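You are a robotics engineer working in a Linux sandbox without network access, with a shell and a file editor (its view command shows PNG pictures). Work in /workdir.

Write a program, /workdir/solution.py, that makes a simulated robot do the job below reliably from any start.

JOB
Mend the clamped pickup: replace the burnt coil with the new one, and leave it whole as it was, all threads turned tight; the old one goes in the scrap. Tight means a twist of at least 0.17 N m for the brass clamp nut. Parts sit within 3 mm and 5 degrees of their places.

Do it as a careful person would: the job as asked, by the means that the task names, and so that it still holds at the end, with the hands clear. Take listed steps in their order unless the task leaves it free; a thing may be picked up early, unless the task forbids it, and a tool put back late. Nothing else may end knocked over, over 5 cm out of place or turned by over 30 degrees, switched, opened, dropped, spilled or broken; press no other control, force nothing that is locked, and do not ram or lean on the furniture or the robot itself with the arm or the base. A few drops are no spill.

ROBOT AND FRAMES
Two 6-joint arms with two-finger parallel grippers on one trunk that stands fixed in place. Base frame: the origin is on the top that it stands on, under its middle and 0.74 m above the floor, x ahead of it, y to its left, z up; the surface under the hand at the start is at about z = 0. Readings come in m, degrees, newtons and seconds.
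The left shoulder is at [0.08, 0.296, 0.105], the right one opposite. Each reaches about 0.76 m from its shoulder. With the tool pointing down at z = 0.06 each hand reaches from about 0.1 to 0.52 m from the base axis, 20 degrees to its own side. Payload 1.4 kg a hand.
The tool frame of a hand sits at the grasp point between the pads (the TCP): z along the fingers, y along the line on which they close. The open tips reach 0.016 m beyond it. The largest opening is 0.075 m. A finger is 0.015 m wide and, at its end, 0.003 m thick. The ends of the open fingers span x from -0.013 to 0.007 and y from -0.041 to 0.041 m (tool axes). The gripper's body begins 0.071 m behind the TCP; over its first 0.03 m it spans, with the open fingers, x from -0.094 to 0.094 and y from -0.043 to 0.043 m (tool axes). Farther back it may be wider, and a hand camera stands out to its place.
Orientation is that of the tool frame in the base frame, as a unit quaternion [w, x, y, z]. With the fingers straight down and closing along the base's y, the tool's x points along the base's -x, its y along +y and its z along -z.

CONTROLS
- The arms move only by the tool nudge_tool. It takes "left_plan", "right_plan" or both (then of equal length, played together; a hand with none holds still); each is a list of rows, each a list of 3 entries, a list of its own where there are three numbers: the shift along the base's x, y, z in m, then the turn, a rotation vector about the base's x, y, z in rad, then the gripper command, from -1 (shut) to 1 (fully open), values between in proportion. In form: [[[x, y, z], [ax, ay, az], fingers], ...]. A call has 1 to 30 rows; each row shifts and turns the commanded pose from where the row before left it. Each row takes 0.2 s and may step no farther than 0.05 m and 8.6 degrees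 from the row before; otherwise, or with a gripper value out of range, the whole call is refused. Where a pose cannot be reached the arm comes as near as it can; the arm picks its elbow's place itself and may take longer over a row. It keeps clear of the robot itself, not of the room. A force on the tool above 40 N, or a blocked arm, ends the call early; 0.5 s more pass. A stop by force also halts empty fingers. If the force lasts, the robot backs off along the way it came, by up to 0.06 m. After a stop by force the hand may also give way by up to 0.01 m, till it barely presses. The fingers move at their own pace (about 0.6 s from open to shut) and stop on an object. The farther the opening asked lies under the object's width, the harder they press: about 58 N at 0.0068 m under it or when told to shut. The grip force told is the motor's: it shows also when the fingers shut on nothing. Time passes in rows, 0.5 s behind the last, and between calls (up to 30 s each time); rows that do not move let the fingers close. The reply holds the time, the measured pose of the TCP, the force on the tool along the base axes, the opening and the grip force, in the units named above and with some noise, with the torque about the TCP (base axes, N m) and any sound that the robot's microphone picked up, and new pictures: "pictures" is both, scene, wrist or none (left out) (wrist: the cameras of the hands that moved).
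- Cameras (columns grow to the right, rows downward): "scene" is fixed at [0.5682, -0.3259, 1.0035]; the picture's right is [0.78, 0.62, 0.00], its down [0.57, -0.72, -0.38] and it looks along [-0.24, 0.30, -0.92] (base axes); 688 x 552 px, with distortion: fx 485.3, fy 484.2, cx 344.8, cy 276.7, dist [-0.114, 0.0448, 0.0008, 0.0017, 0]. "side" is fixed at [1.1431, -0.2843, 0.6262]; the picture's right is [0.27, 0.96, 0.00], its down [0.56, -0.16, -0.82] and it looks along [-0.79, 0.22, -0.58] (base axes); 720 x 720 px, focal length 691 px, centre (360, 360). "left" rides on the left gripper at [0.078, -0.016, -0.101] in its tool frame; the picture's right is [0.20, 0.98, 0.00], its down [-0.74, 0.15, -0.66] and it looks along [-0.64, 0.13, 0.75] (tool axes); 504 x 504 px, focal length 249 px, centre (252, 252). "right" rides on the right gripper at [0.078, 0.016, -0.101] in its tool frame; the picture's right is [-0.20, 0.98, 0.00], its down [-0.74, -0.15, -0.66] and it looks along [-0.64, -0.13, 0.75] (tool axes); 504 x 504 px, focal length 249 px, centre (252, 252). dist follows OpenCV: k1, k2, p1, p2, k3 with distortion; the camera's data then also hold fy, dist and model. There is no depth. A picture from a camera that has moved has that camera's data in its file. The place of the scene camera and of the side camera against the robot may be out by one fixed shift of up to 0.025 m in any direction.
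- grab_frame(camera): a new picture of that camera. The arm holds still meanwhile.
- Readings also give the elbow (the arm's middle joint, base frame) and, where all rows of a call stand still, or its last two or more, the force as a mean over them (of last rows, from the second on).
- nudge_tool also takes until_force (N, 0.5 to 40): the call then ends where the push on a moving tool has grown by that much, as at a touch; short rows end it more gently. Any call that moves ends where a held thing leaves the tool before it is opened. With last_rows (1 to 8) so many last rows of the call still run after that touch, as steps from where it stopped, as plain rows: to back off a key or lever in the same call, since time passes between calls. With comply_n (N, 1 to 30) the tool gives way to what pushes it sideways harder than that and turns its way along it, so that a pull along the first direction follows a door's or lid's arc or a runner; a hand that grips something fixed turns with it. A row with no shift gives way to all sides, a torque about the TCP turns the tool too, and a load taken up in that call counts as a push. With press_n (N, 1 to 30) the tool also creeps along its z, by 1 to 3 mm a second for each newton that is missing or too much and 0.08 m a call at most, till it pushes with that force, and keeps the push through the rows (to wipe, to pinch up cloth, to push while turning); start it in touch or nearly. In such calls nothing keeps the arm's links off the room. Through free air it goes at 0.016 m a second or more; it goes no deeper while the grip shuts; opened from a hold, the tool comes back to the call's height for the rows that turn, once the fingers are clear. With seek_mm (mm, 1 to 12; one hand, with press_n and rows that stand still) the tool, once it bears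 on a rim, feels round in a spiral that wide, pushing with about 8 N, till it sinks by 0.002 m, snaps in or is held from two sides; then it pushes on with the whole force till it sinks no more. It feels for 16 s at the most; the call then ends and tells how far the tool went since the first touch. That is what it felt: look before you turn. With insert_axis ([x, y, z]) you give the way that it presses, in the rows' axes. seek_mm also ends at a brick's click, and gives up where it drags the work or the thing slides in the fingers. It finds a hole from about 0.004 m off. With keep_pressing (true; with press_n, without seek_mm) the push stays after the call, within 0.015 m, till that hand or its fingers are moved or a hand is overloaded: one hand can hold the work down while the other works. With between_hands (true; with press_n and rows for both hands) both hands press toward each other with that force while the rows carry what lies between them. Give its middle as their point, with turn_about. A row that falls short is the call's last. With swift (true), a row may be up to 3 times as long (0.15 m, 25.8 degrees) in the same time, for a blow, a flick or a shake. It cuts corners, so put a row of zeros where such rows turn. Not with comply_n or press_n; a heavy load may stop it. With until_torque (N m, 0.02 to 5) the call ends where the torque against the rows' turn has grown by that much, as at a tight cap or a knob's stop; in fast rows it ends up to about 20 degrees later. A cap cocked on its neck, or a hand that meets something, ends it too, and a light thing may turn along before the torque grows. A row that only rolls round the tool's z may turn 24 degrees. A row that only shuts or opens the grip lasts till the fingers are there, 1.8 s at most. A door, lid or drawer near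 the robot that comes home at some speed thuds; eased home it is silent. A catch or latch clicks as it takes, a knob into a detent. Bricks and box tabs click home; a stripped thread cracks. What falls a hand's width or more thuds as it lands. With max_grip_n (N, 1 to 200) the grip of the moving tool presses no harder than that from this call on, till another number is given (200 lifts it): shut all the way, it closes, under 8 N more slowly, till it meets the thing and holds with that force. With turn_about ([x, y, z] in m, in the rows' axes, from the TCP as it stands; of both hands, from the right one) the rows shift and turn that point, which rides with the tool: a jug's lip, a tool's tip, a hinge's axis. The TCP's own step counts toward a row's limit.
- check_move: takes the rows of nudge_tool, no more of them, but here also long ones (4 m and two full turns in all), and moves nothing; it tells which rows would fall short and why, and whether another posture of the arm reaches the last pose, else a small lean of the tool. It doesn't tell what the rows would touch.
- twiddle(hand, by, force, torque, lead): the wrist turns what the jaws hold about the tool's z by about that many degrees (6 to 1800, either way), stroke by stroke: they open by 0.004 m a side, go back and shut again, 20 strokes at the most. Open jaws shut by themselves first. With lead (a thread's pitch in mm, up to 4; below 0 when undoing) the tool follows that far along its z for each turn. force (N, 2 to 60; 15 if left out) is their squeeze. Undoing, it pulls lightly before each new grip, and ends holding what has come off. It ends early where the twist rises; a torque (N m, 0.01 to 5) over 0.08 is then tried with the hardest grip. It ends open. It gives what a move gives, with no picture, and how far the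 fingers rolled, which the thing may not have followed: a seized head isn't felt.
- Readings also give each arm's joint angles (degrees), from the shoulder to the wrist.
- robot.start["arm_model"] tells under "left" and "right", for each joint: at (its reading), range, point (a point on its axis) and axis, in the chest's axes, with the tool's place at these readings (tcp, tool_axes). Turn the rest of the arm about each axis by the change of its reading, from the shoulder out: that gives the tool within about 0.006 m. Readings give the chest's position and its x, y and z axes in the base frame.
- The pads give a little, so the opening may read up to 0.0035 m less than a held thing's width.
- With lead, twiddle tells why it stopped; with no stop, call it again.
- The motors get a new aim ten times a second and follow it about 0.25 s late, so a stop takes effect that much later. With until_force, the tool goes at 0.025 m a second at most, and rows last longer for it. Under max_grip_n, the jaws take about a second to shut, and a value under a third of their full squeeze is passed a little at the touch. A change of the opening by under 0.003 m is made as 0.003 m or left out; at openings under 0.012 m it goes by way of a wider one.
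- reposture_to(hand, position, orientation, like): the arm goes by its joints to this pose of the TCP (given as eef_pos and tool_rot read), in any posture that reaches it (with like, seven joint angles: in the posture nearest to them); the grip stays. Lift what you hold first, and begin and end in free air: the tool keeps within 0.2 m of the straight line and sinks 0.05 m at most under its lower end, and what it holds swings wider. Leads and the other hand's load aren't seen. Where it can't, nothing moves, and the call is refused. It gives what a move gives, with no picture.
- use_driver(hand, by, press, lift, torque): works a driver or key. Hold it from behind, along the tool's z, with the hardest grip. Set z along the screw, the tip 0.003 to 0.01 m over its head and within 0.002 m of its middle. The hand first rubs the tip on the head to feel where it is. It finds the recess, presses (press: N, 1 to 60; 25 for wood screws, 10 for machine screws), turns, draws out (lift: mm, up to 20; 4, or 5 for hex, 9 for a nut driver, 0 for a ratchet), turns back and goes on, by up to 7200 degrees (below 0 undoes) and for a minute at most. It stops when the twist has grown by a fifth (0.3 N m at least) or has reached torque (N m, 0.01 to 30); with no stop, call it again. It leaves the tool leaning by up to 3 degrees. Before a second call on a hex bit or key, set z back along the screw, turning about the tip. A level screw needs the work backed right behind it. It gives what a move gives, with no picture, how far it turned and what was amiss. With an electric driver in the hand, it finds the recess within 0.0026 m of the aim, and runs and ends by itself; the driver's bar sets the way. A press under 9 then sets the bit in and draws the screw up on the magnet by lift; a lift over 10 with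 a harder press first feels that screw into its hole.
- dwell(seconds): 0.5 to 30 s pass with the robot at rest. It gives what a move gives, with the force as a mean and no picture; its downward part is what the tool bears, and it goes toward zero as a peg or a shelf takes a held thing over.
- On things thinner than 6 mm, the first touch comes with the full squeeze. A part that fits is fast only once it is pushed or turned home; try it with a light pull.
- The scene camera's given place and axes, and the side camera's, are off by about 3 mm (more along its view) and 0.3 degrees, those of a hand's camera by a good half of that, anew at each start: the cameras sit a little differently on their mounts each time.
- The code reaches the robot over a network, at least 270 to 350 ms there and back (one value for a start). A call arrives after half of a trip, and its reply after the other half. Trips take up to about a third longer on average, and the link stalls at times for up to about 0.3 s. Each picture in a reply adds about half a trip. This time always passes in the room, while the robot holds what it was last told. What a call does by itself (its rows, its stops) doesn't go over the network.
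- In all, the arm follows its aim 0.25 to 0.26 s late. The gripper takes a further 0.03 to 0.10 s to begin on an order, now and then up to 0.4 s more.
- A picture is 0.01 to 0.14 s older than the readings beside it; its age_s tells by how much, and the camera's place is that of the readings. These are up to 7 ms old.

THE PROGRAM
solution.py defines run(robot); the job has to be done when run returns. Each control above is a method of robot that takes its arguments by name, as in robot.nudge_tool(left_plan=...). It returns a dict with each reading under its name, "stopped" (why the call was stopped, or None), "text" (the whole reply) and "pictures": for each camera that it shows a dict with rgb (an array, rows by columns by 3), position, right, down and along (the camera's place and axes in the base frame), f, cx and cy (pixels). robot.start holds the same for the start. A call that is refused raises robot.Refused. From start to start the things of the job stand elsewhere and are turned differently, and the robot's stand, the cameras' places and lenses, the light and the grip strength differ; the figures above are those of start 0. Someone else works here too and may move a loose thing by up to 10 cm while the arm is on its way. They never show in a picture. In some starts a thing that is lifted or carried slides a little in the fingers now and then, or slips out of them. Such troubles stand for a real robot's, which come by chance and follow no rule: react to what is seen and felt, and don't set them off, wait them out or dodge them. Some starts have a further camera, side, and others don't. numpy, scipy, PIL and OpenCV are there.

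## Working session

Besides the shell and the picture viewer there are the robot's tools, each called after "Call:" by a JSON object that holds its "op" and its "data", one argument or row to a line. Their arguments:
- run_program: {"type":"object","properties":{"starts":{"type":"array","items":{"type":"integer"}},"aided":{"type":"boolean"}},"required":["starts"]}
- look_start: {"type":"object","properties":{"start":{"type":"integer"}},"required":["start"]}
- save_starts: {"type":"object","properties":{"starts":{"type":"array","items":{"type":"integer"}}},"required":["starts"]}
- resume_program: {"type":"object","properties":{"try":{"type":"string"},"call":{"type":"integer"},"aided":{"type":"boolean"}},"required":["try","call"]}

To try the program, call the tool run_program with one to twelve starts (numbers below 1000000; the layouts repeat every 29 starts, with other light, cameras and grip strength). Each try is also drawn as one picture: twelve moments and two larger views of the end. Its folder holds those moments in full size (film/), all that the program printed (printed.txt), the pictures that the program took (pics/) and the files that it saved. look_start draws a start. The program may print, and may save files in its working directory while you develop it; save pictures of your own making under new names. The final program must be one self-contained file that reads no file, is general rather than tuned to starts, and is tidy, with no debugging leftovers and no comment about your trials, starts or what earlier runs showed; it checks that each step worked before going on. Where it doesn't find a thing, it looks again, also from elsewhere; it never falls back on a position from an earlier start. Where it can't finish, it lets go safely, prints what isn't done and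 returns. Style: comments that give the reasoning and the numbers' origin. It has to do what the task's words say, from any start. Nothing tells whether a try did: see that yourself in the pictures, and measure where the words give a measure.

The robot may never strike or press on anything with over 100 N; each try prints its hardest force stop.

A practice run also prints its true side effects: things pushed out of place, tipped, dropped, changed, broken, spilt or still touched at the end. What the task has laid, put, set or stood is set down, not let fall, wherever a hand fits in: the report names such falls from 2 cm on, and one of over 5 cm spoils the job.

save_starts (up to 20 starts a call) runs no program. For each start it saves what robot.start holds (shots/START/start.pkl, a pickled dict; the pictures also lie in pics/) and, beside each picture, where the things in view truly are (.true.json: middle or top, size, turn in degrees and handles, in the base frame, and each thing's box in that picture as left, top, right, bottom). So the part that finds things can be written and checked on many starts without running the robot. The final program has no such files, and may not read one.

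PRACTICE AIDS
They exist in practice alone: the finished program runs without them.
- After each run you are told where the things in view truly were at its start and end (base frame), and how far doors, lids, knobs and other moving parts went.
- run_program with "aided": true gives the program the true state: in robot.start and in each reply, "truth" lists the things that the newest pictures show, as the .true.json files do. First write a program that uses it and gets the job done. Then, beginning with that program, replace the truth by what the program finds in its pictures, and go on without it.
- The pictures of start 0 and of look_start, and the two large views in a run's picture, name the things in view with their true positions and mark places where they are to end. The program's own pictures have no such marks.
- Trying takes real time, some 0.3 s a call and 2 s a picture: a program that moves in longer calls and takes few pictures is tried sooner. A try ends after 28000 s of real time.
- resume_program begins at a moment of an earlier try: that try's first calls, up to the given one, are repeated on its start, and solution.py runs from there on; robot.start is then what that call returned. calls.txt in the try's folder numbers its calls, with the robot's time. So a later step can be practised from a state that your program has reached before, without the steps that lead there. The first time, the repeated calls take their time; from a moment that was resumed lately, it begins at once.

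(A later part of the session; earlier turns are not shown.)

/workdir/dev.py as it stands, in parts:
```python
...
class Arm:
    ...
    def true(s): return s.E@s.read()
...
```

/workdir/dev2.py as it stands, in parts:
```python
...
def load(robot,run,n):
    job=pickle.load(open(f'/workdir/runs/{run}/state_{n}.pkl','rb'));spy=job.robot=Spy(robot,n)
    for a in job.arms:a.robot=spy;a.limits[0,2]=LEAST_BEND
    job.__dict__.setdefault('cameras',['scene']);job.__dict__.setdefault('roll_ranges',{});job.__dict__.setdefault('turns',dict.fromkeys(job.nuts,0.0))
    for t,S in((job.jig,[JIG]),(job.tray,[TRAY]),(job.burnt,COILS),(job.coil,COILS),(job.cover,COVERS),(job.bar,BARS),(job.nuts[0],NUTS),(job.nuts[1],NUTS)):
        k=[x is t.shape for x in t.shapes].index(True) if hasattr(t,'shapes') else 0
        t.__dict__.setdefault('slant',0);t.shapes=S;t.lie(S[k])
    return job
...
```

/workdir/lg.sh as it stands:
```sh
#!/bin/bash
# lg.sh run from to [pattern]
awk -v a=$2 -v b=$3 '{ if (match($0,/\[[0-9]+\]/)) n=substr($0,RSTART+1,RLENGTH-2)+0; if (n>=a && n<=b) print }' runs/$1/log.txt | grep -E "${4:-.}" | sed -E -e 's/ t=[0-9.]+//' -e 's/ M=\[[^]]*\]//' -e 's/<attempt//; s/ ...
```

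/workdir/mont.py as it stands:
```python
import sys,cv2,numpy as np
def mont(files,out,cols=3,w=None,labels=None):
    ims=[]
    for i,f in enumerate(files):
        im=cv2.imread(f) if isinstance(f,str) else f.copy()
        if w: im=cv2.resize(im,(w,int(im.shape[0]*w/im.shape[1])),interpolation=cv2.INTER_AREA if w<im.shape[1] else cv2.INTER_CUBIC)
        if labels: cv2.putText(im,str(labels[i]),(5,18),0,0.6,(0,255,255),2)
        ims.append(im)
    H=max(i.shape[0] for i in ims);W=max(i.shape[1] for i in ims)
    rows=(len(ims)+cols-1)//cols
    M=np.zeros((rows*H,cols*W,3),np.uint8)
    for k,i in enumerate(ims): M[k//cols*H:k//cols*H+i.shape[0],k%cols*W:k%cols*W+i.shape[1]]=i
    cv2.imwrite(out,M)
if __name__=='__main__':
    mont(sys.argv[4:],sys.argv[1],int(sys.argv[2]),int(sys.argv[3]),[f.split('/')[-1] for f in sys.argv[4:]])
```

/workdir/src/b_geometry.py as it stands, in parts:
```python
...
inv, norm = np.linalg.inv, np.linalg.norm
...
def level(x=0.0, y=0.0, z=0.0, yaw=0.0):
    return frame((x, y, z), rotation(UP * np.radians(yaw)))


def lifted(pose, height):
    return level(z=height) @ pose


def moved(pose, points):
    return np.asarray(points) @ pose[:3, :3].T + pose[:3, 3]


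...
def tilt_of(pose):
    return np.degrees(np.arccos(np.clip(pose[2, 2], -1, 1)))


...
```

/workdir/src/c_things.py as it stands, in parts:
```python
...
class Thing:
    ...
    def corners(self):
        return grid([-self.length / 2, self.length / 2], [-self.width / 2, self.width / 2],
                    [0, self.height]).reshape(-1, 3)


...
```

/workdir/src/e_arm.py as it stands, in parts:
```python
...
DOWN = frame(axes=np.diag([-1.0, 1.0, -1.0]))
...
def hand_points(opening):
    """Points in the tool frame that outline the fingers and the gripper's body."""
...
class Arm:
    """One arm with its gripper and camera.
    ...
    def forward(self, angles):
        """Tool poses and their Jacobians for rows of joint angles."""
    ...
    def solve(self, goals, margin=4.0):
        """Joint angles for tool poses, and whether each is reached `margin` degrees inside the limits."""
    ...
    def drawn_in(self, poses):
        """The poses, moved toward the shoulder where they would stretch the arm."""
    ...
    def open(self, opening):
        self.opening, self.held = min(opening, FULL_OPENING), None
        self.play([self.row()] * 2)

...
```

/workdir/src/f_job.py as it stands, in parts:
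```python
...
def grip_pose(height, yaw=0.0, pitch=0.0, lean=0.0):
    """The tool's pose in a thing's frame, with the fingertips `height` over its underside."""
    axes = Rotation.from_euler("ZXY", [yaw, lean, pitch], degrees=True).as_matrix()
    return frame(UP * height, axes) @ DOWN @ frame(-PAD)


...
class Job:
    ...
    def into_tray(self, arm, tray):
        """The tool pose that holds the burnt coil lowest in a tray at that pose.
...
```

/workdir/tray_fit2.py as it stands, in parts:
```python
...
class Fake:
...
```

View /workdir/runs/040_start202/film.png

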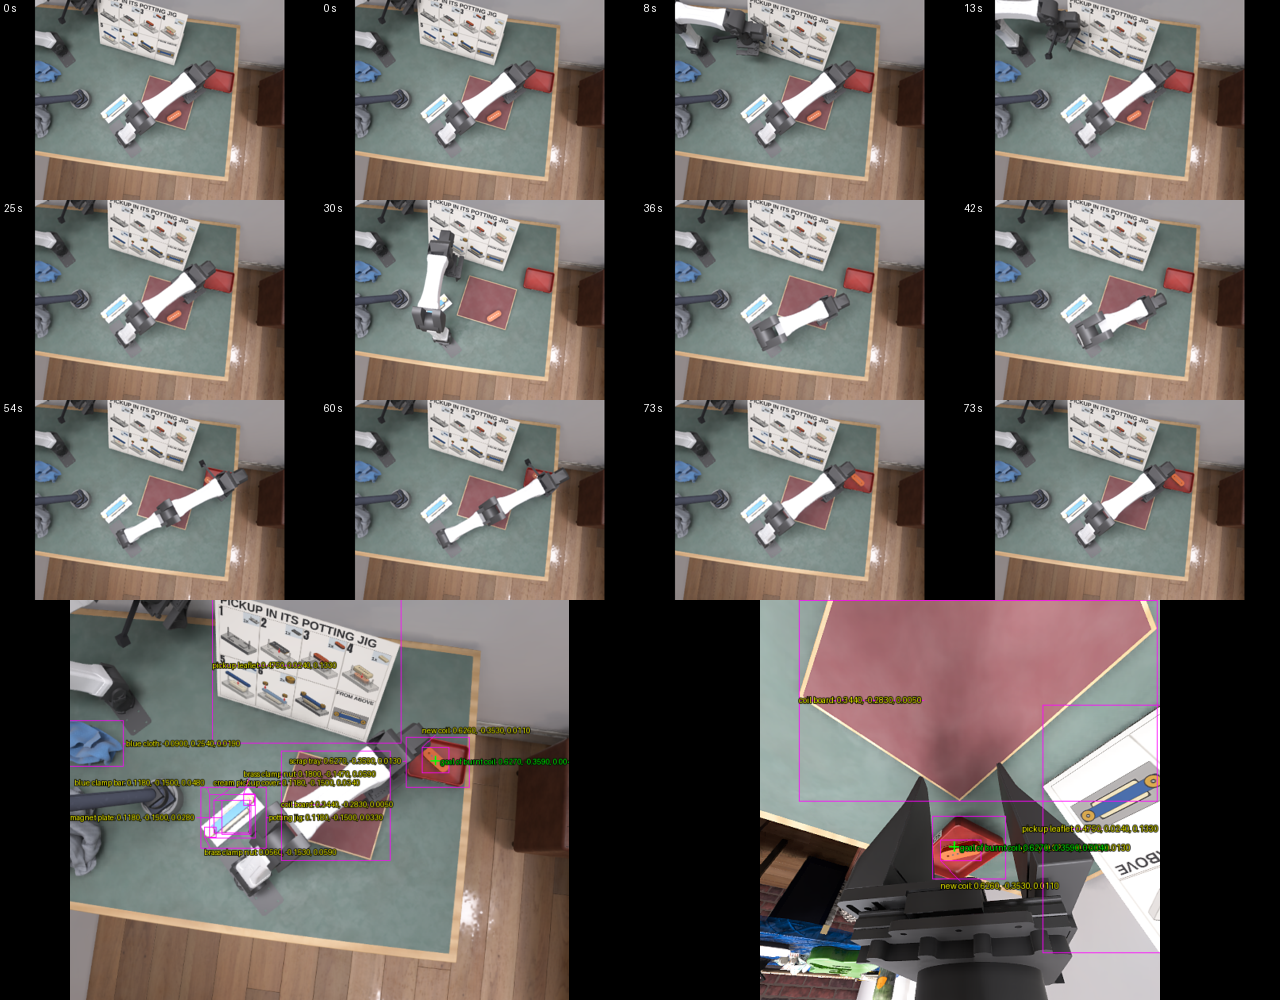

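```bash
cd /workdir && head -24 runs/040_start202/log.txt | cut -c1-230; ls runs/040_start202/film runs/040_start202/pics | grep -v json | tr '\n' ' '; python3 - <<'EOF'
import json,glob,numpy as np,pickle
out={}
for f in glob.glob('/workdir/shots/*/pics/*scene.true.json'):
    s=int(f.split('/')[3]);d=json.load(open(f))
    d=d if isinstance(d,list) else d.get('things',d)
    st=pickle.load(open(f'/workdir/shots/{s}/start.pkl','rb'))
    for t in d:
        if 'leaflet' in t['name']: out[s%29]=(s,t['centre'],t['yaw'],t.get('size'),t.get('tilt'),st['left_eef_pos'],st['right_eef_pos'])
print()
for k in sorted(out):print(k,*out[k])
EOF
grep -E "let_go<scrap|touch_down<scrap|see scrap" runs/036_start204/log.txt runs/034_start146/log.txt | cut -c1-170
```

```text
[5] travel<outlooks<find t=6.9 l p=[260.6 101.2 159. ] F=[-1.5, 2.4, -0.5] M=[-0.01, -0.03, -0.03] w=0.075 j7=-0.3 el=83.3
[9] check left hand would fall short: row 1 (row 1: joint 4 at its end (1 is at the shoulder); short by 0.004 m and 4.0 degrees; another posture of the arm reaches the last pose)
[10] travel<outlooks<find t=12.9 l p=[254.  102.4 159.1] F=[2.3, -1.1, 0.9] M=[0.02, 0.02, -0.07] w=0.075 j7=62.2 el=90.9
[12] check left hand would fall short: row 1 (row 1: joint 4 at its end (1 is at the shoulder); short by 0.004 m and 4.0 degrees; another posture of the arm reaches the last pose)
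[13] travel<outlooks<find t=19.0 l p=[258.3 102.5 159.8] F=[-0.2, 1.1, -0.3] M=[0.03, 0.01, 0.02] w=0.075 j7=-61.5 el=90.0
[15] travel<send_home<make_way t=24.8 l p=[306.8 299.1 182.3] F=[1.5, -0.1, 1.5] M=[0.04, 0.02, -0.01] w=0.075 j7=-0.2 el=110.0
[17] travel<outlooks<find t=28.7 r p=[ 257.1 -100.5  160.5] F=[0.7, 2.0, 0.4] M=[0.04, -0.03, 0.0] w=0.075 j7=0.1 el=83.1
[23] travel<clasp<take t=36.1 r p=[ 320.2 -364.    69.2] F=[0.0, 0.0, 1.5] M=[-0.01, 0.04, 0.0] w=0.052 j7=-7.2 el=106.7
   [24] see new coil 1.12 at [ 327.6 -361.7    8.1] yaw -3.7 tilt 1.5
[25] settle<clasp<take t=38.4 r p=[ 327.6 -362.2   44.9] F=[0.4, 0.2, 0.6] M=[-0.02, -0.02, -0.03] w=0.052 j7=-7.6 el=110.0
[26] settle<clasp<take t=39.7 r p=[ 325.  -360.8   43.8] F=[3.1, -1.5, 0.3] M=[0.01, 0.03, -0.01] w=0.052 j7=-7.6 el=110.9
   [27] see new coil 1.20 at [ 327.8 -362.     8.5] yaw -3.7 tilt 1.8
[28] settle<clasp<take t=41.9 r p=[ 325.3 -361.5   27.4] F=[0.9, -0.4, 1.9] M=[0.01, 0.0, -0.01] w=0.052 j7=-7.5 el=113.5
[29] shut<clasp<take t=44.1 r p=[ 324.7 -361.9   26.4] F=[-2.4, 0.4, -0.1] M=[-0.02, 0.0, 0.0] w=0.0293 j7=-7.5 el=113.6
[30] lift<take<fetch t=46.0 r p=[ 324.5 -361.9   41.1] F=[0.7, 0.1, -2.2] M=[-0.03, -0.02, 0.0] w=0.0293 j7=-7.5 el=111.4
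   [31] held new coil 0.92 at [ 326.8 -362.5   23.1] yaw -3.5 tilt 1.7
   into_tray rel [ 12.   -0.    8.3   6.8  11.6 148.5] tcp [ 576.6 -345.8   25.6] elbow [-10.  55.  46.  68.  89.  71.]
[33] travel<scrap<attempt t=52.2 r p=[ 560.5 -344.9   95.5] F=[-6.3, 0.8, -2.5] M=[-0.04, -0.04, 0.01] w=0.0293 j7=70.9 el=33.5
   [34] held new coil 0.97 at [ 563.8 -347.3   77.9] yaw -81.1 tilt 9.8
   [34] see scrap tray 1.03 at [ 630.9 -359.3   -0.9] yaw 131.8 tilt 0.6
[35] check right hand would fall short: row 1 (row 1: joint 4 at its end (1 is at the shoulder); short by 0.005 m and 0.0 degrees; another posture of the arm reaches the last pose)
   into_tray rel [  6.   -0.   12.9  13.9  22.8 145.3] tcp [ 620.5 -352.2   28.7] elbow [-10.  57.  45.  58.  89.  71.]
[36] travel<scrap<attempt t=56.4 r p=[ 618.7 -353.    70.2] F=[-6.2, 2.0, -1.6] M=[-0.06, 0.05, 0.05] w=0.0293 j7=71.0 el=28.3
   [37] held new coil 0.93 at [ 625.  -355.7   53.4] yaw -81.6 tilt 19.5
runs/040_start202/film: 00_0s.png 01_0s.png 02_8s.png 03_13s.png 04_25s.png 05_30s.png 06_36s.png 07_42s.png 08_54s.png 09_60s.png 10_73s.png 11_73s.png  runs/040_start202/pics: 000_left.png 000_right.png 000_scene.png 000_side.png 001_scene.png 002_scene.png 003_side.png 006_left.png 007_scene.png 008_side.png 011_left.png 016_left.png 021_right.png 022_scene.png 023_scene.png 028_right.png 031_right.png 036_right.png 040_right.png 044_right.png 048_right.png 050_right.png 054_right.png 
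0 0 [0.381, 0.344, 0.133] -3.0 [0.42, 0.193, 0.265] 0 [0.4858, 0.1948, 0.1822] [0.3992, -0.2975, 0.1125]
1 1 [0.367, 0.343, 0.133] -1.0 [0.42, 0.193, 0.265] 0 [0.3878, 0.2197, 0.1316] [0.3987, -0.2973, 0.1318]
2 31 [0.609, 0.078, 0.133] -85.0 [0.42, 0.193, 0.265] 0 [0.3991, 0.2971, 0.1184] [0.3972, -0.2975, 0.1316]
3 32 [0.646, 0.078, 0.133] -86.0 [0.42, 0.193, 0.265] 0 [0.3993, 0.2973, 0.1159] [0.3995, -0.2975, 0.1308]
4 4 [0.604, 0.051, 0.133] -83.0 [0.42, 0.193, 0.265] 0 [0.3994, 0.2969, 0.1188] [0.3997, -0.2974, 0.1308]
5 34 [0.604, 0.07, 0.133] -94.0 [0.42, 0.193, 0.265] 0 [0.3978, 0.2973, 0.1317] [0.3989, -0.2976, 0.1309]
6 6 [0.609, 0.188, 0.133] -95.0 [0.42, 0.193, 0.265] 0 [0.3999, 0.2976, 0.1142] [0.3996, -0.2976, 0.131]
7 7 [0.404, 0.333, 0.133] -7.0 [0.42, 0.193, 0.265] 0 [0.3886, 0.2196, 0.1296] [0.3996, -0.2973, 0.1142]
8 37 [0.356, 0.361, 0.133] -2.0 [0.42, 0.193, 0.265] 0 [0.3897, 0.221, 0.132] [0.3991, -0.2975, 0.1311]
9 38 [0.57, 0.03, 0.133] -79.0 [0.42, 0.193, 0.265] 0 [0.3986, 0.2968, 0.1317] [0.399, -0.2974, 0.1304]
10 10 [0.611, 0.092, 0.133] -83.0 [0.42, 0.193, 0.265] 0 [0.3982, 0.2975, 0.1322] [0.3988, -0.2974, 0.131]
11 11 [0.388, 0.359, 0.133] 3.0 [0.42, 0.193, 0.265] 0 [0.3006, 0.2419, 0.1334] [0.3987, -0.2975, 0.1349]
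12 12 [0.62, 0.077, 0.133] -97.0 [0.42, 0.193, 0.265] 0 [0.3965, 0.2975, 0.1364] [0.3972, -0.2974, 0.1319]
13 13 [0.63, 0.064, 0.133] -88.0 [0.42, 0.193, 0.265] 0 [0.3983, 0.2975, 0.136] [0.3984, -0.2974, 0.1309]
14 14 [0.568, 0.199, 0.133] -78.0 [0.42, 0.193, 0.265] 0 [0.3976, 0.2975, 0.1276] [0.3999, -0.2976, 0.1304]
15 15 [0.441, 0.325, 0.133] -11.0 [0.42, 0.193, 0.265] 0 [0.3887, 0.2192, 0.131] [0.3991, -0.2976, 0.1308]
16 16 [0.563, 0.205, 0.133] -84.0 [0.42, 0.193, 0.265] 0 [0.3988, 0.2971, 0.1316] [0.3997, -0.2974, 0.1306]
17 17 [0.398, 0.34, 0.133] -6.0 [0.42, 0.193, 0.265] 0 [0.3877, 0.2194, 0.1318] [0.3986, -0.2975, 0.131]
18 18 [0.626, 0.034, 0.133] -91.0 [0.42, 0.193, 0.265] 0 [0.3985, 0.2975, 0.1318] [0.398, -0.2979, 0.131]
19 19 [0.62, 0.051, 0.133] -78.0 [0.42, 0.193, 0.265] 0 [0.3996, 0.2971, 0.1121] [0.398, -0.2974, 0.1312]
20 20 [0.626, 0.151, 0.133] -97.0 [0.42, 0.193, 0.265] 0 [0.3982, 0.2975, 0.1322] [0.3998, -0.2973, 0.1307]
21 21 [0.663, 0.171, 0.133] -91.0 [0.42, 0.193, 0.265] 0 [0.3969, 0.2975, 0.1338] [0.397, -0.2977, 0.132]
22 22 [0.614, 0.011, 0.133] -76.0 [0.42, 0.193, 0.265] 0 [0.3987, 0.2974, 0.1321] [0.3969, -0.2973, 0.1313]
23 23 [0.526, 0.096, 0.133] -80.0 [0.42, 0.193, 0.265] 0 [0.4001, 0.2971, 0.1375] [0.3971, -0.2975, 0.1295]
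24 24 [0.623, 0.065, 0.133] -81.0 [0.42, 0.193, 0.265] 0 [0.4, 0.2975, 0.1181] [0.3973, -0.2976, 0.1313]
25 25 [0.607, 0.009, 0.133] -94.0 [0.42, 0.193, 0.265] 0 [0.3993, 0.2969, 0.132] [0.4, -0.2975, 0.1308]
26 26 [0.616, 0.124, 0.133] -83.0 [0.42, 0.193, 0.265] 0 [0.4001, 0.2972, 0.1089] [0.3977, -0.2972, 0.131]
27 27 [0.632, 0.122, 0.133] -86.0 [0.42, 0.193, 0.265] 0 [0.3991, 0.297, 0.1211] [0.3984, -0.2976, 0.131]
28 28 [0.454, 0.077, 0.133] -55.0 [0.42, 0.193, 0.265] 0 [0.3074, 0.2976, 0.1808] [0.3987, -0.297, 0.1302]
runs/036_start204/log.txt:   [808] see scrap tray 0.75 at [807.7  64.1  -2.9] yaw 20.5 tilt 1.4
runs/036_start204/log.txt:   [811] see scrap tray 0.87 at [807.7  67.8  -2.6] yaw 19.5 tilt 0.4
runs/036_start204/log.txt:[815] touch_down<scrap<attempt t=1644.2 l p=[761.   59.3  49.4] F=[-1.5, 0.7, 0.9] M=[0.0, 0.06, 0.01] w=0.0294 j7=90.3 el=39.8
runs/036_start204/log.txt:[816] open<let_go<scrap t=1645.7 l p=[761.7  59.9  49.3] F=[-2.2, 0.2, 0.6] M=[0.02, 0.07, 0.0] w=0.0523 j7=90.3 el=39.0
runs/036_start204/log.txt:[817] let_go<scrap<attempt t=1647.9 l p=[732.6  70.4  93.7] F=[0.1, -0.2, -1.3] M=[-0.01, -0.07, 0.0] w=0.0523 j7=90.3 el=58.6
runs/036_start204/log.txt:   [818] see scrap tray 0.94 at [808.3  69.2  -3.9] yaw 20.0 tilt 0.9
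runs/034_start146/log.txt:   [786] see scrap tray 0.96 at [807.3  65.2  -3.5] yaw 20.4 tilt 1.1
runs/034_start146/log.txt:   [789] see scrap tray 0.92 at [807.8  69.6  -3.9] yaw 19.6 tilt 0.2
runs/034_start146/log.txt:[794] touch_down<scrap<attempt t=1704.1 l p=[760.   60.4  52.1] F=[-1.5, -0.2, 0.1] M=[-0.02, -0.05, 0.01] w=0.0293 j7=90.3 el=41.8 stopped in r
runs/034_start146/log.txt:[795] open<let_go<scrap t=1705.8 l p=[759.7  60.4  51.7] F=[-1.0, -0.5, -0.7] M=[0.01, 0.01, -0.04] w=0.0524 j7=90.3 el=41.8
runs/034_start146/log.txt:[796] let_go<scrap<attempt t=1708.1 l p=[729.5  70.   97.5] F=[0.8, 0.4, -1.4] M=[0.0, -0.06, 0.0] w=0.0524 j7=90.3 el=60.2
runs/034_start146/log.txt:   [797] see scrap tray 0.99 at [806.9  69.5  -2.6] yaw 19.8 tilt 1.0
```

```bash
cd /workdir/runs/040_start202/pics && python3 /workdir/mont.py /workdir/m_leaf.png 3 560 002_scene.png 007_scene.png 022_scene.png 003_side.png 008_side.png 006_left.png; for n in 002_scene 007_scene; do ls $n*; done
```

```text
002_scene.json
002_scene.png
007_scene.json
007_scene.png
```

View /workdir/m_leaf.png

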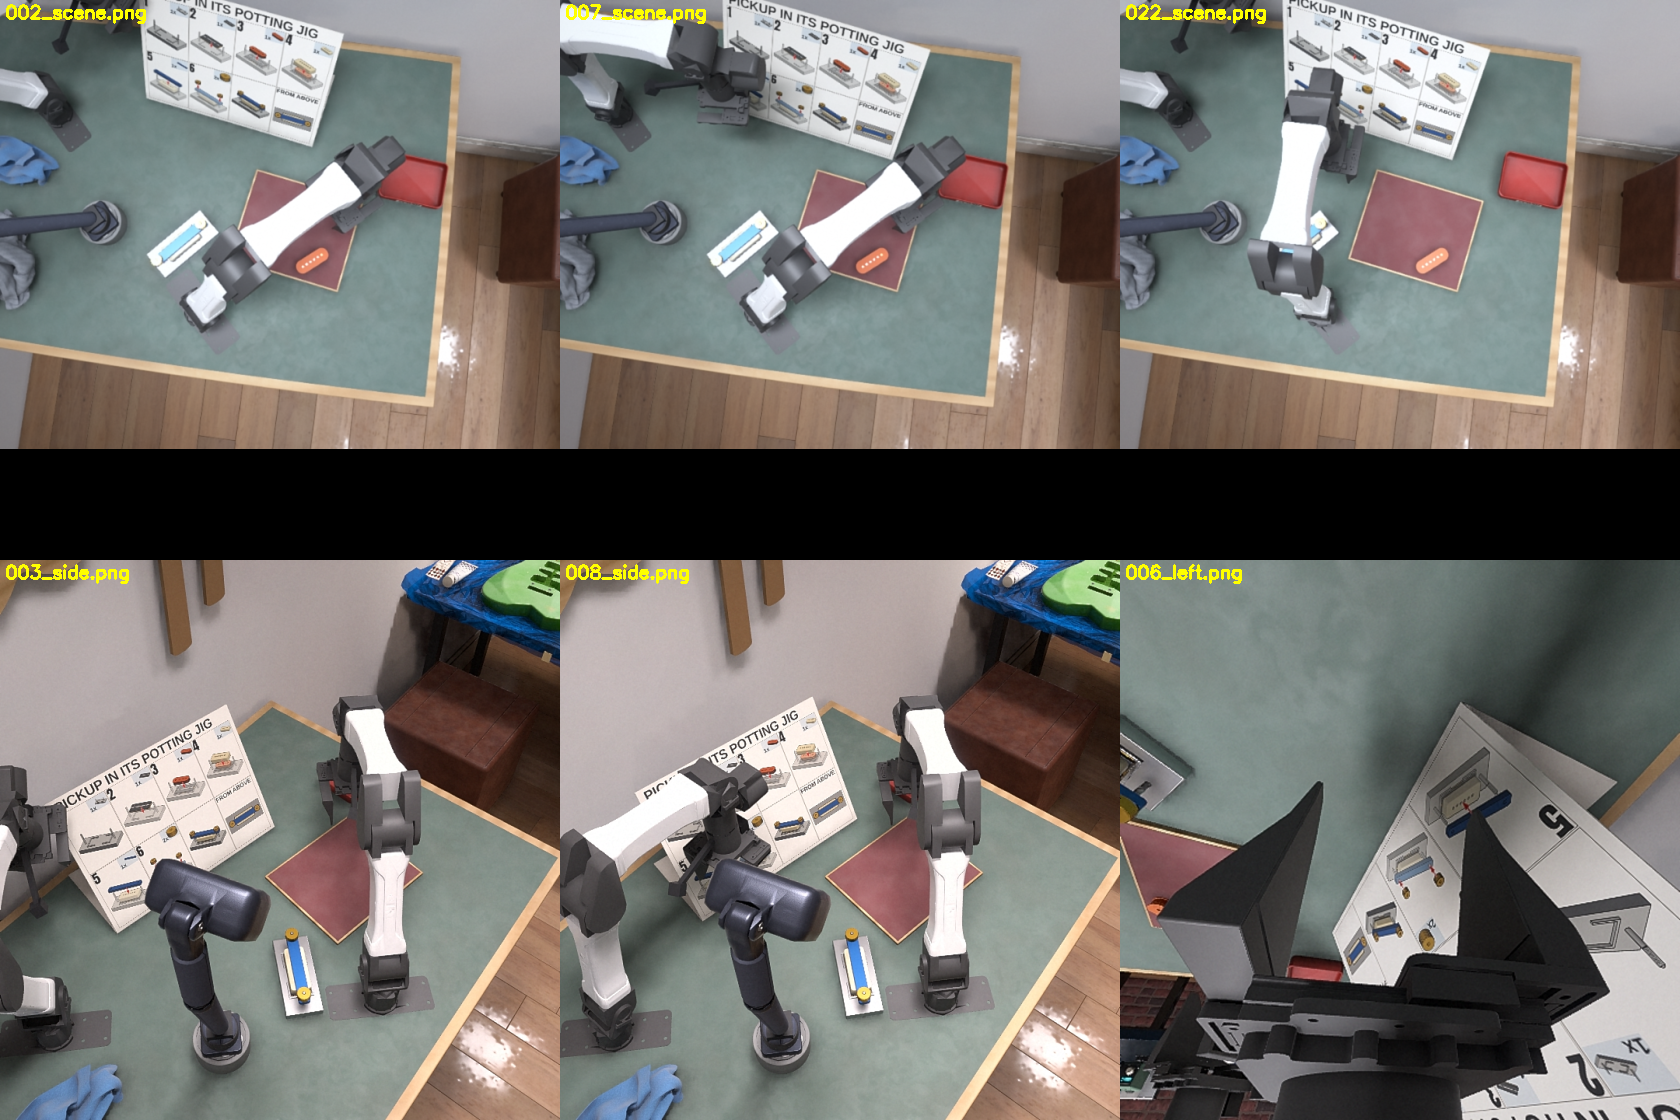

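```bash
cd /workdir && cat > porch.py <<'EOF'
from tray_fit2 import *
job=Job(Fake());arm=job.arms[0]
for z in (0.14,0.16,0.18,0.2,0.22):
    for r in (0.12,0.14,0.16,0.18,0.2,0.24):
        g=level(*arm.pivots[0,:2],z,0)@level(r)@DOWN
        a,ok=arm.solve([g],0);print(z,r,a[0].round(),ok[0])
EOF
python3 porch.py; python3 - <<'EOF'
L=[l.split() for l in open('/workdir/runs/035_start204/calls.txt')]
s={'grab_frame':'g','check_move':'c','nudge_tool':'n'}
t=''.join(s.get(l[3],'?') for l in L)
for i in range(300,1000,100): print(i+1,L[i][1],t[i:i+100])
EOF
ls runs/035_start204/pics | grep png | sort -n | tr '\n' ' ' | sed 's/_left.png//g' | cut -c400-1900
```

```text
0.14 0.12 [ -0. -24. 120.  84.  90.  -0.] True
0.14 0.14 [ -0. -19. 117.  82.  90.  -0.] True
0.14 0.16 [ -0. -15. 114.  81.  90.  -0.] True
0.14 0.18 [ -0. -10. 111.  80.  90.  -0.] True
0.14 0.2 [ -0.  -6. 107.  79.  90.  -0.] True
0.14 0.24 [-0.  3. 99. 79. 90. -0.] True
0.16 0.12 [ -0. -23. 115.  88.  90.  -0.] True
0.16 0.14 [ -0. -19. 112.  86.  90.  -0.] True
0.16 0.16 [ -0. -14. 109.  85.  90.  -0.] True
0.16 0.18 [ -0. -10. 106.  84.  90.  -0.] True
0.16 0.2 [ -0.  -6. 102.  84.  90.  -0.] True
0.16 0.24 [-0.  3. 94. 83. 90. -0.] True
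0.18 0.12 [ -0. -22. 109.  88.  90.  -0.] False
0.18 0.14 [ -0. -18. 107.  88.  90.  -0.] False
0.18 0.16 [ -0. -13. 104.  88.  90.  -0.] False
0.18 0.18 [ -0.  -9. 100.  88.  90.  -0.] False
0.18 0.2 [-0. -5. 97. 88. 90. -0.] True
0.18 0.24 [-0.  4. 88. 88. 90. -0.] True
0.2 0.12 [ -0. -20. 103.  88.  90.  -0.] False
0.2 0.14 [ -0. -16. 101.  88.  90.  -0.] False
0.2 0.16 [ -0. -12.  98.  88.  90.  -0.] False
0.2 0.18 [-0. -8. 95. 88. 90. -0.] False
0.2 0.2 [-0. -4. 91. 88. 90. -0.] False
0.2 0.24 [-0.  5. 82. 88. 90. -0.] False
0.22 0.12 [ -0. -18.  96.  88.  90.  -0.] False
0.22 0.14 [ -0. -14.  93.  88.  90.  -0.] False
0.22 0.16 [ -0. -10.  91.  88.  90.  -0.] False
0.22 0.18 [-0. -6. 87. 88. 90. -0.] False
0.22 0.2 [-0. -2. 84. 88. 90. -0.] False
0.22 0.24 [-0.  7. 74. 88. 90. -0.] False
301 700.4 ngnnnngngnngccngngnnnnnngcngnnngnnnngngnnnnngnngngnngccngngnnngcngnnnngnnnngnnngngnngccngngnnnngcngn
401 828.5 nnngnnngngnnnnngngnnnnngnnnngngnngngnngnnnnnngnnnnnngnnnnngnnnnngnnnnngnnnnngnnnnngnnnnngnnnnngccngc
501 1053.9 ngngnnngcngnnnngnnngngnnnnngnnnngngngnnnngnnnngngnnnngngnnnnngnnnngnnnngnnnngnnnngnnnngngnnnnngngnnn
601 1169.4 nngnnnngngnnnngngnnnnngnnnngngnngcngnnngccngngnnngccngnnnngnnnngnnnngnngnnnngngnnnnngngnnnnngngnnnnn
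701 1288.3 gnnnngngnnngnnnngngnnnngngnnnnngngnnnnngngnnnnngnnngnnnngnnnngnnnngnngngnnngnnnngnnnngngnngcngnnngcc
801 1404.1 ngngnnngccngnnnngnnnngnnnngnnnngngnnngngnnnnngnnnngnnnngnnngngnnnnngnnnngnnnngngngnnnnngnnnngnnnngnn
901 1520.3 nngnngnnnngngnnnnngnnnngngnnnnngnnnngnnnngngnnnngngnngngngnnnnnngnnnnnnngnnnnngnnnnnnngnnnnngnnnnnnn
ng 331 333 335 340 343 348 351 354 358 360 367 370 374 379 382 388 391 393 396 400 402 406 409 414 420 424 426 429 433 435 440 443 449 453 455 461 463 469 474 476 479 481 485 492 499 506 512 519 525 531 538 544 548 551 553 557 560 565 569 571 577 583 585 587 592 597 599 604 606 612 617 622 627 633 638 640 646 648 654 659 661 666 668 674 679 681 684_scene.png 687 691 695 697 701 705 710 715 720 723 728 730 737 739 745 747 753 758 760 764 769 771 776 778 784 786 792 794 801 805 810 815 820 823 825 829 834 839 841 844_scene.png 847 851 855 857 861 865 870 875 880 885 887 891 893 899 905 910 914 916 922 927 932 934 936 942 947 952 957 960 965 967 973 979 981 987 992 997 999 1004 1006 1009 1011 1013 1020 1029 1035 1043 1049 1058 1065 1071 1078 1081 1089 1098 1109 1119 1128 1137 1147 1156 1199 1244 1259_scene.png 1263 1265 1269 1272 1276 1285 
```

```bash
cd /workdir && python3 - <<'EOF'
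import cv2
from mont import mont
ns=[565,569,571,577,583,585,587,592,597,599,604,606,715,720,723,728,730,737,997,1004]
ims=[cv2.imread(f'runs/035_start204/pics/{n}_left.png')[110:290,160:360] for n in ns]
mont(ims,'m_nut204.png',5,380,ns)
EOF
```

```text
(no output)
```

View /workdir/m_nut204.png

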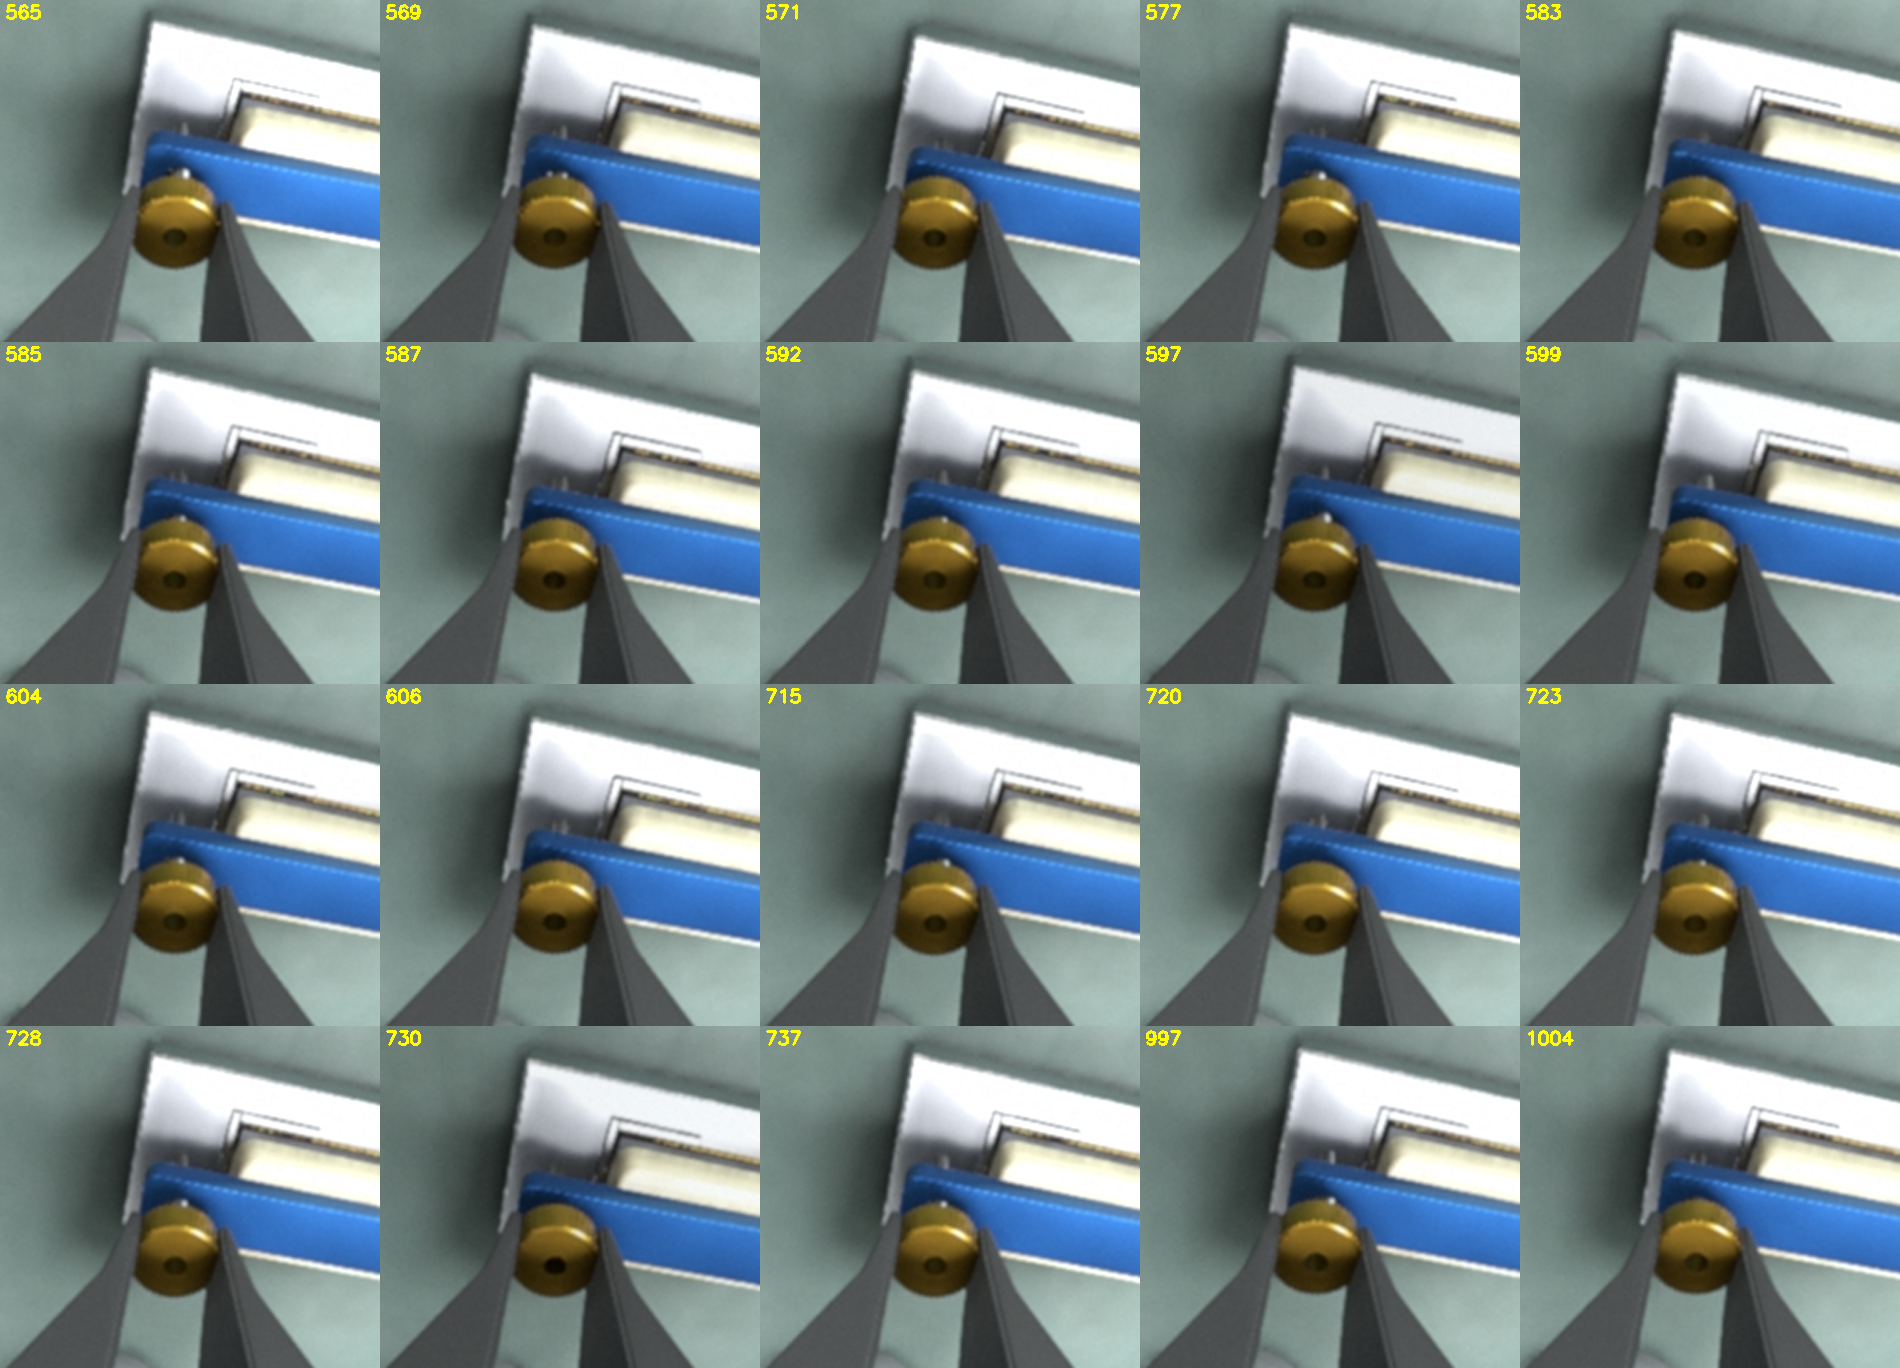

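```bash
cd /workdir && cat > misses.py <<'EOF'
import sys,re,glob
for f in sorted(sum((glob.glob(f'runs/{p}_start*/log.txt') for p in sys.argv[1:]),[])):
    out=[];n=0;last=''
    for l in open(f):
        if 'touch_down<slip_on' in l and 'touch_down<slip_on' not in last: n+=1
        m=re.match(r'=== state \d+ (\d+) fitting',l)
        if m: out.append(n);n=0
        last=l
    print(f.split('/')[1],out)
EOF
python3 misses.py 029 031 033 034 036
```

```text
029_start100 [1, 1, 1, 1, 1]
029_start101 [1, 1, 1, 1, 1]
029_start103 []
029_start105 [2, 1, 1, 1, 5]
029_start90 [1, 1, 1, 1, 2]
029_start91 [1, 1, 1, 1, 1]
029_start96 [1, 1, 1, 1, 1]
029_start97 [1]
029_start99 [6, 8, 1, 1, 1]
031_start106 [1, 1, 1, 2, 1]
031_start107 []
031_start109 [1, 1, 1, 2, 3]
031_start110 [1, 1, 1, 1, 1]
031_start111 [1, 1, 1, 5, 1]
031_start112 [1, 1, 1, 2, 1]
031_start113 [1, 1, 1, 1, 2]
031_start114 [1, 1, 1, 2, 2]
031_start126 [1, 1, 1, 1, 1]
031_start132 [1, 1, 1, 1, 1]
033_start125 [1, 1, 1, 1, 1]
033_start136 [1, 2, 1, 8, 1]
033_start139 [1, 1, 1, 1, 1]
033_start140 [1, 4, 1, 1, 1]
033_start161 [1, 2, 1, 2, 1]
034_start145 [1, 1, 1, 2, 2]
034_start146 [1, 1, 1, 1, 1]
034_start147 [1, 2, 1, 1, 1]
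034_start148 [1, 3, 1, 1, 1]
034_start154 [1, 1, 1, 1, 2]
034_start165 [1, 1, 1, 1, 3]
034_start168 [1, 1, 1, 2, 1]
034_start190 [1, 1, 1, 2, 1]
036_start203 [1, 4, 1, 1, 2]
036_start204 [1, 4, 1, 1, 4]
036_start208 [1, 1, 1, 4, 1]
```

```bash
cd /workdir && cat > aims.py <<'EOF'
import sys,re,glob,numpy as np
# for each touch-down of a nut: the error seen after it (x, y, z in the seat's frame), in order
for f in sorted(sum((glob.glob(f'runs/{p}_start*/log.txt') for p in sys.argv[1:]),[])):
    seq=[];pend=False;F=None;k=0
    for l in open(f):
        if 'touch_down<slip_on' in l: pend=True;k+=1;F=re.search(r'F=\[([^]]*)\]',l).group(1).split(',')[2]
        elif pend and l.strip().startswith('error'):
            v=[float(x) for x in re.search(r'\[(.*)\]',l).group(1).split()];seq.append(f'({v[0]:.1f},{v[1]:.1f},{v[2]:.1f}|{k})');pend=False;k=0
        m=re.match(r'=== state \d+ (\d+) fitting the (.*)',l)
        if m:
            if len(seq)>1: print(f.split('/')[1],m.group(2),*seq)
            seq=[]
EOF
python3 aims.py 029 031 033 034 036
```

```text
029_start105 new coil (-1.0,0.6,10.8|1) (1.5,1.6,-1.4|1)
029_start105 clamp nut (-0.5,-1.4,6.2|1) (0.1,-1.4,6.2|1) (0.4,-0.9,6.1|1) (-1.6,-1.8,6.0|1) (-0.4,1.1,-1.0|1)
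029_start90 clamp nut (0.7,-2.1,7.4|1) (-0.2,0.3,0.6|1)
029_start99 new coil (-0.2,0.6,11.9|1) (-0.3,-0.8,10.9|1) (0.0,-0.7,11.4|1) (-1.7,0.9,11.6|1) (-0.3,1.0,12.4|1) (-0.3,0.4,1.5|3)
029_start99 cover (-0.3,0.3,14.4|1) (-1.4,0.9,14.0|1) (0.2,1.4,14.2|1) (-1.5,1.3,14.2|1) (-1.2,0.4,14.2|1) (-0.4,-0.5,13.6|1) (0.9,1.0,14.1|1) (-2.3,0.5,-0.2|1)
031_start106 clamp nut (-1.2,-0.6,6.1|1) (1.0,0.3,-0.8|1)
031_start109 clamp nut (-0.5,-0.5,5.0|1) (-0.1,1.3,-1.6|1)
031_start109 clamp nut (-1.6,-0.8,5.9|1) (0.6,-1.1,5.4|1) (0.6,0.8,-1.2|1)
031_start111 clamp nut (0.3,-1.0,6.5|1) (-0.4,-1.2,6.4|1) (0.8,-2.0,6.2|1) (-1.0,-0.9,6.4|1) (-0.2,0.8,-0.4|1)
031_start112 clamp nut (-0.9,-1.3,6.8|1) (-0.4,0.2,0.1|1)
031_start113 clamp nut (-1.1,-1.3,7.0|1) (-0.5,0.4,-0.2|1)
031_start114 clamp nut (-0.1,0.1,7.4|1) (-0.1,-0.4,0.8|1)
031_start114 clamp nut (0.1,-0.8,6.4|1) (0.2,0.6,-0.2|1)
033_start136 cover (1.0,0.6,13.1|1) (0.4,-0.2,0.8|1)
033_start136 clamp nut (-1.7,0.8,6.1|1) (-0.7,-0.4,6.1|1) (-0.9,-0.1,6.2|1) (-1.7,-0.2,6.0|1) (-1.7,1.3,6.1|1) (-1.0,-1.0,5.8|1) (0.7,-1.2,7.3|1) (-0.1,0.4,-0.1|1)
033_start140 cover (1.4,-0.3,13.4|1) (-0.1,0.4,13.3|1) (1.3,0.1,13.5|1) (0.9,-1.0,1.0|1)
033_start161 cover (-0.2,0.0,13.4|1) (-0.1,0.5,0.3|1)
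033_start161 clamp nut (1.2,0.1,8.5|1) (-0.1,-1.0,0.9|1)
034_start145 clamp nut (-1.4,-1.0,6.3|1) (-0.1,-0.1,-0.4|1)
034_start145 clamp nut (0.3,0.6,8.8|1) (-1.4,0.0,1.6|1)
034_start147 cover (0.0,1.4,13.4|1) (-0.3,0.0,-0.0|1)
034_start148 cover (-0.4,-0.3,11.9|1) (-1.2,0.3,14.2|1) (0.2,0.7,0.2|1)
034_start154 clamp nut (-0.9,-0.2,6.5|1) (0.7,0.6,-0.8|1)
034_start165 clamp nut (-0.1,-0.1,5.3|1) (-1.1,-1.7,5.4|1) (0.8,1.7,-2.1|1)
034_start168 clamp nut (-1.6,0.6,7.4|1) (-0.1,-0.4,0.3|1)
034_start190 clamp nut (1.4,-0.5,8.1|1) (0.1,-0.8,1.1|1)
036_start203 cover (0.9,-1.0,14.7|1) (0.4,-0.5,14.8|1) (0.6,1.6,13.4|1) (-2.1,1.8,1.9|1)
036_start203 clamp nut (-1.4,-0.5,3.4|2) (-1.1,-0.4,2.9|1)
036_start204 cover (0.7,-0.7,14.0|1) (0.7,-0.1,14.1|1) (1.9,-0.3,13.9|1) (0.3,0.6,0.7|1)
036_start204 clamp nut (1.0,-1.2,6.4|1) (0.7,0.3,6.3|1) (1.5,-0.7,6.6|1) (-0.2,1.5,-0.9|1)
036_start208 clamp nut (1.0,-0.7,6.4|1) (0.7,-1.1,6.7|1) (1.7,-1.0,6.8|1) (-0.3,0.9,-0.5|1)
```

```bash
cd /workdir && grep -c "robot's body" runs/03[1346]_start*/log.txt | grep -v ":0"; echo; grep -E "sweep.*(out of reach)" runs/03[1346]_start*/log.txt | cut -d: -f1 | uniq -c; W=170 ./lg.sh 036_start203 679 722 "sweep|MISHAP|travel|clear_hands"; W=150 ./lg.sh 036_start203 137 185 "sweep|MISHAP|travel"; sed -n '/def route/,/def is_clear/p;/def travel/,/def open/p' src/e_arm.py
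```

```text
runs/031_start107/log.txt:152
runs/031_start110/log.txt:95
runs/031_start111/log.txt:2
runs/031_start132/log.txt:102
runs/033_start125/log.txt:29
runs/033_start136/log.txt:54
runs/033_start139/log.txt:77
runs/033_start140/log.txt:11
runs/033_start161/log.txt:60
runs/034_start145/log.txt:6
runs/034_start154/log.txt:30
runs/034_start165/log.txt:54
runs/034_start168/log.txt:80
runs/034_start190/log.txt:67
runs/036_start203/log.txt:16

      3 runs/036_start203/log.txt
[679] sweep_down<put_on r p=[ 68.9 -75.3 81.9] F=[0.6, 1.1, -0.4] w=0.0466 j7=-65.0 el=122.8 right hand out of reach, approached as far as the arm can: row 1 (row 1: the 
 MISHAP the hand was stopped over the nut
[680] clear_hands<recover r p=[ 69.1 -77.1 108. ] F=[0.1, 1.4, -0.7] w=0.0466 j7=-65.2 el=117.7
[705] travel<straddle_down r p=[ 69.3 -73.1 101.5] F=[-0.9, 2.0, 1.6] w=0.0466 j7=10.4 el=113.2
[712] sweep_down<put_on r p=[ 76.5 -70.4 85.4] F=[-1.2, 2.5, 0.2] w=0.0226 j7=99.5 el=126.7
[714] sweep_down<put_on r p=[ 68.9 -71.2 81.9] F=[0.3, -1.2, -1.4] w=0.0466 j7=10.9 el=116.7
[718] sweep_down<put_on r p=[ 76. -70.7 85.5] F=[0.5, 1.8, 1.1] w=0.0226 j7=99.9 el=126.8
[720] sweep_down<put_on r p=[ 67.3 -72.3 81.6] F=[1.1, 1.1, 0.2] w=0.0466 j7=11.1 el=116.7
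[162] travel<straddle<unscrew r p=[ 73.3 -69.5 105.3] F=[1.2, 1.6, 0.5] w=0.0461 j7=100.1 el=123.3
[168] sweep<unscrew<take_off r p=[ 69.6 -74. 74.9] F=[-0.8, -2.6, 1.1] w=0.0223 j7=2.4 el=118.6
[170] sweep<unscrew<take_off r p=[ 77. -70.5 79.9] F=[-0.1, 0.7, -1.0] w=0.0463 j7=98.8 el=128.1
[174] sweep<unscrew<take_off r p=[ 69.3 -73.4 77.6] F=[-0.1, 3.9, 6.4] w=0.0238 j7=2.5 el=118.1
[176] sweep<unscrew<take_off r p=[ 75.9 -71.3 81. ] F=[1.1, 1.8, 0.4] w=0.0467 j7=98.8 el=128.2
[180] sweep<unscrew<take_off r p=[ 69.1 -73.7 77.2] F=[1.2, 1.6, 0.5] w=0.0223 j7=2.6 el=117.9
[182] sweep<unscrew<take_off r p=[ 76.3 -70.6 80.6] F=[-0.3, 0.3, 0.3] w=0.0463 j7=99.0 el=127.9
    def route(self, goal, height):
        """Up to `height`, across on the joints' own arc, which keeps the roll in range, and down."""
        start = self.pose
        (end,), (reached,) = self.solve([goal], 0)
        if not reached:
            raise Mishap(f"the {self.side} arm cannot reach where it has to go")
        count = 2 + int(abs(end - self.angles).max() / 7)
        poses = self.forward(np.linspace(self.angles, end, count) + self.offsets)[0]
        poses[:, 2, 3] = np.linspace(max(start[2, 3], height), max(goal[2, 3], height), count)
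        return [*self.drawn_in(poses[int(start[2, 3] > height):]), goal]

    def drawn_in(self, poses):
        """The poses, moved toward the shoulder where they would stretch the arm."""
        poses = np.array(poses)
        for _ in range(8):
            stretched = ~self.solve(poses, 1)[1] & (norm(poses[:, :2, 3] - self.pivots[0, :2], axis=1) > EASY_REACH)
            if not stretched.any():
                break
            poses[stretched, :2, 3] += 0.015 * (self.pivots[0, :2] - poses[stretched, :2, 3])
        return poses

    def is_clear(self, *goals):
    def travel(self, goal, height):
        self.move(*self.route(goal, height), stride=0.035)
        if "robot's body" in self.reply["text"]:  # farther ahead there is room to swing round
            ahead = level(x=0.08)
            start, end = (lifted(pose, max(0, height - pose[2, 3])) for pose in (self.pose, goal))
            if not self.move(start, ahead @ start):
                self.move(*self.route(ahead @ end, height), end, goal)
        if self.reply["stopped"] or norm((goal - self.pose)[:3, 3]) > 0.025:  # it may trail by a centimetre
            raise Mishap(f"the {self.side} hand was stopped on its way")

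    def open(self, opening):
```

```bash
cd /workdir && cat > tray_plan.py <<'EOF'
from tray_fit2 import *
Arm.is_clear=lambda *a:True
job=Job(Fake());arm=job.arms[0];arm.held=job.burnt
for pitch in (0,):
  arm.grasp=inv(grip_pose(0.002,0,pitch))
  for T in (level(0.7277,0.0909,0.0091,-19),level(0.7174,0.0958,0.0167,-19.5),level(0.7222,0.0939,0.0123,-19.5),level(0.8077,0.0641,-0.003,20),level(0.631,-0.359,-0.001,-50)):
    arm=job.arms[T[1,3]<-0.2];arm.held=job.burnt;arm.grasp=inv(grip_pose(0.002,0,pitch))
    g=job.into_tray(arm,T)
    c=moved(inv(T)@g@arm.grasp,job.burnt.corners())
    print('tcp',g[:3,3]*1000,'slant',round(180-tilt_of(g)),'coil rel',(inv(T)@g@arm.grasp)[:3,3]*1000,'lowest',round(c[:,2].min()*1000,1),'angles',arm.solve([g])[0][0].round(),'look',arm.drawn_in([lifted(g,0.04)])[0][:3,3]*1000)
for t in ((-18,105,65),(-20,100,70),(-22,105,65),(-20,105,70)):
    p=arm.forward(np.array([[0,*t,90,0]],float))[0][0];pts=moved(p,hand_points(0.075));r=norm(pts[:,:2]-arm.pivots[0,:2],axis=1)
    print(t,'r',norm(p[:2,3]-arm.pivots[0,:2]).round(3),'z',p[2,3].round(3),'slant',round(180-tilt_of(p)),'outermost',r.max().round(3),pts[r.argmax(),2].round(3))
EOF
python3 tray_plan.py
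```

```text
Traceback (most recent call last):
  File "/workdir/tray_plan.py", line 7, in <module>
    arm=job.arms[T[1,3]<-0.2];arm.held=job.burnt;arm.grasp=inv(grip_pose(0.002,0,pitch))
        ~~~~~~~~^^^^^^^^^^^^^
TypeError: list indices must be integers or slices, not numpy.bool
```

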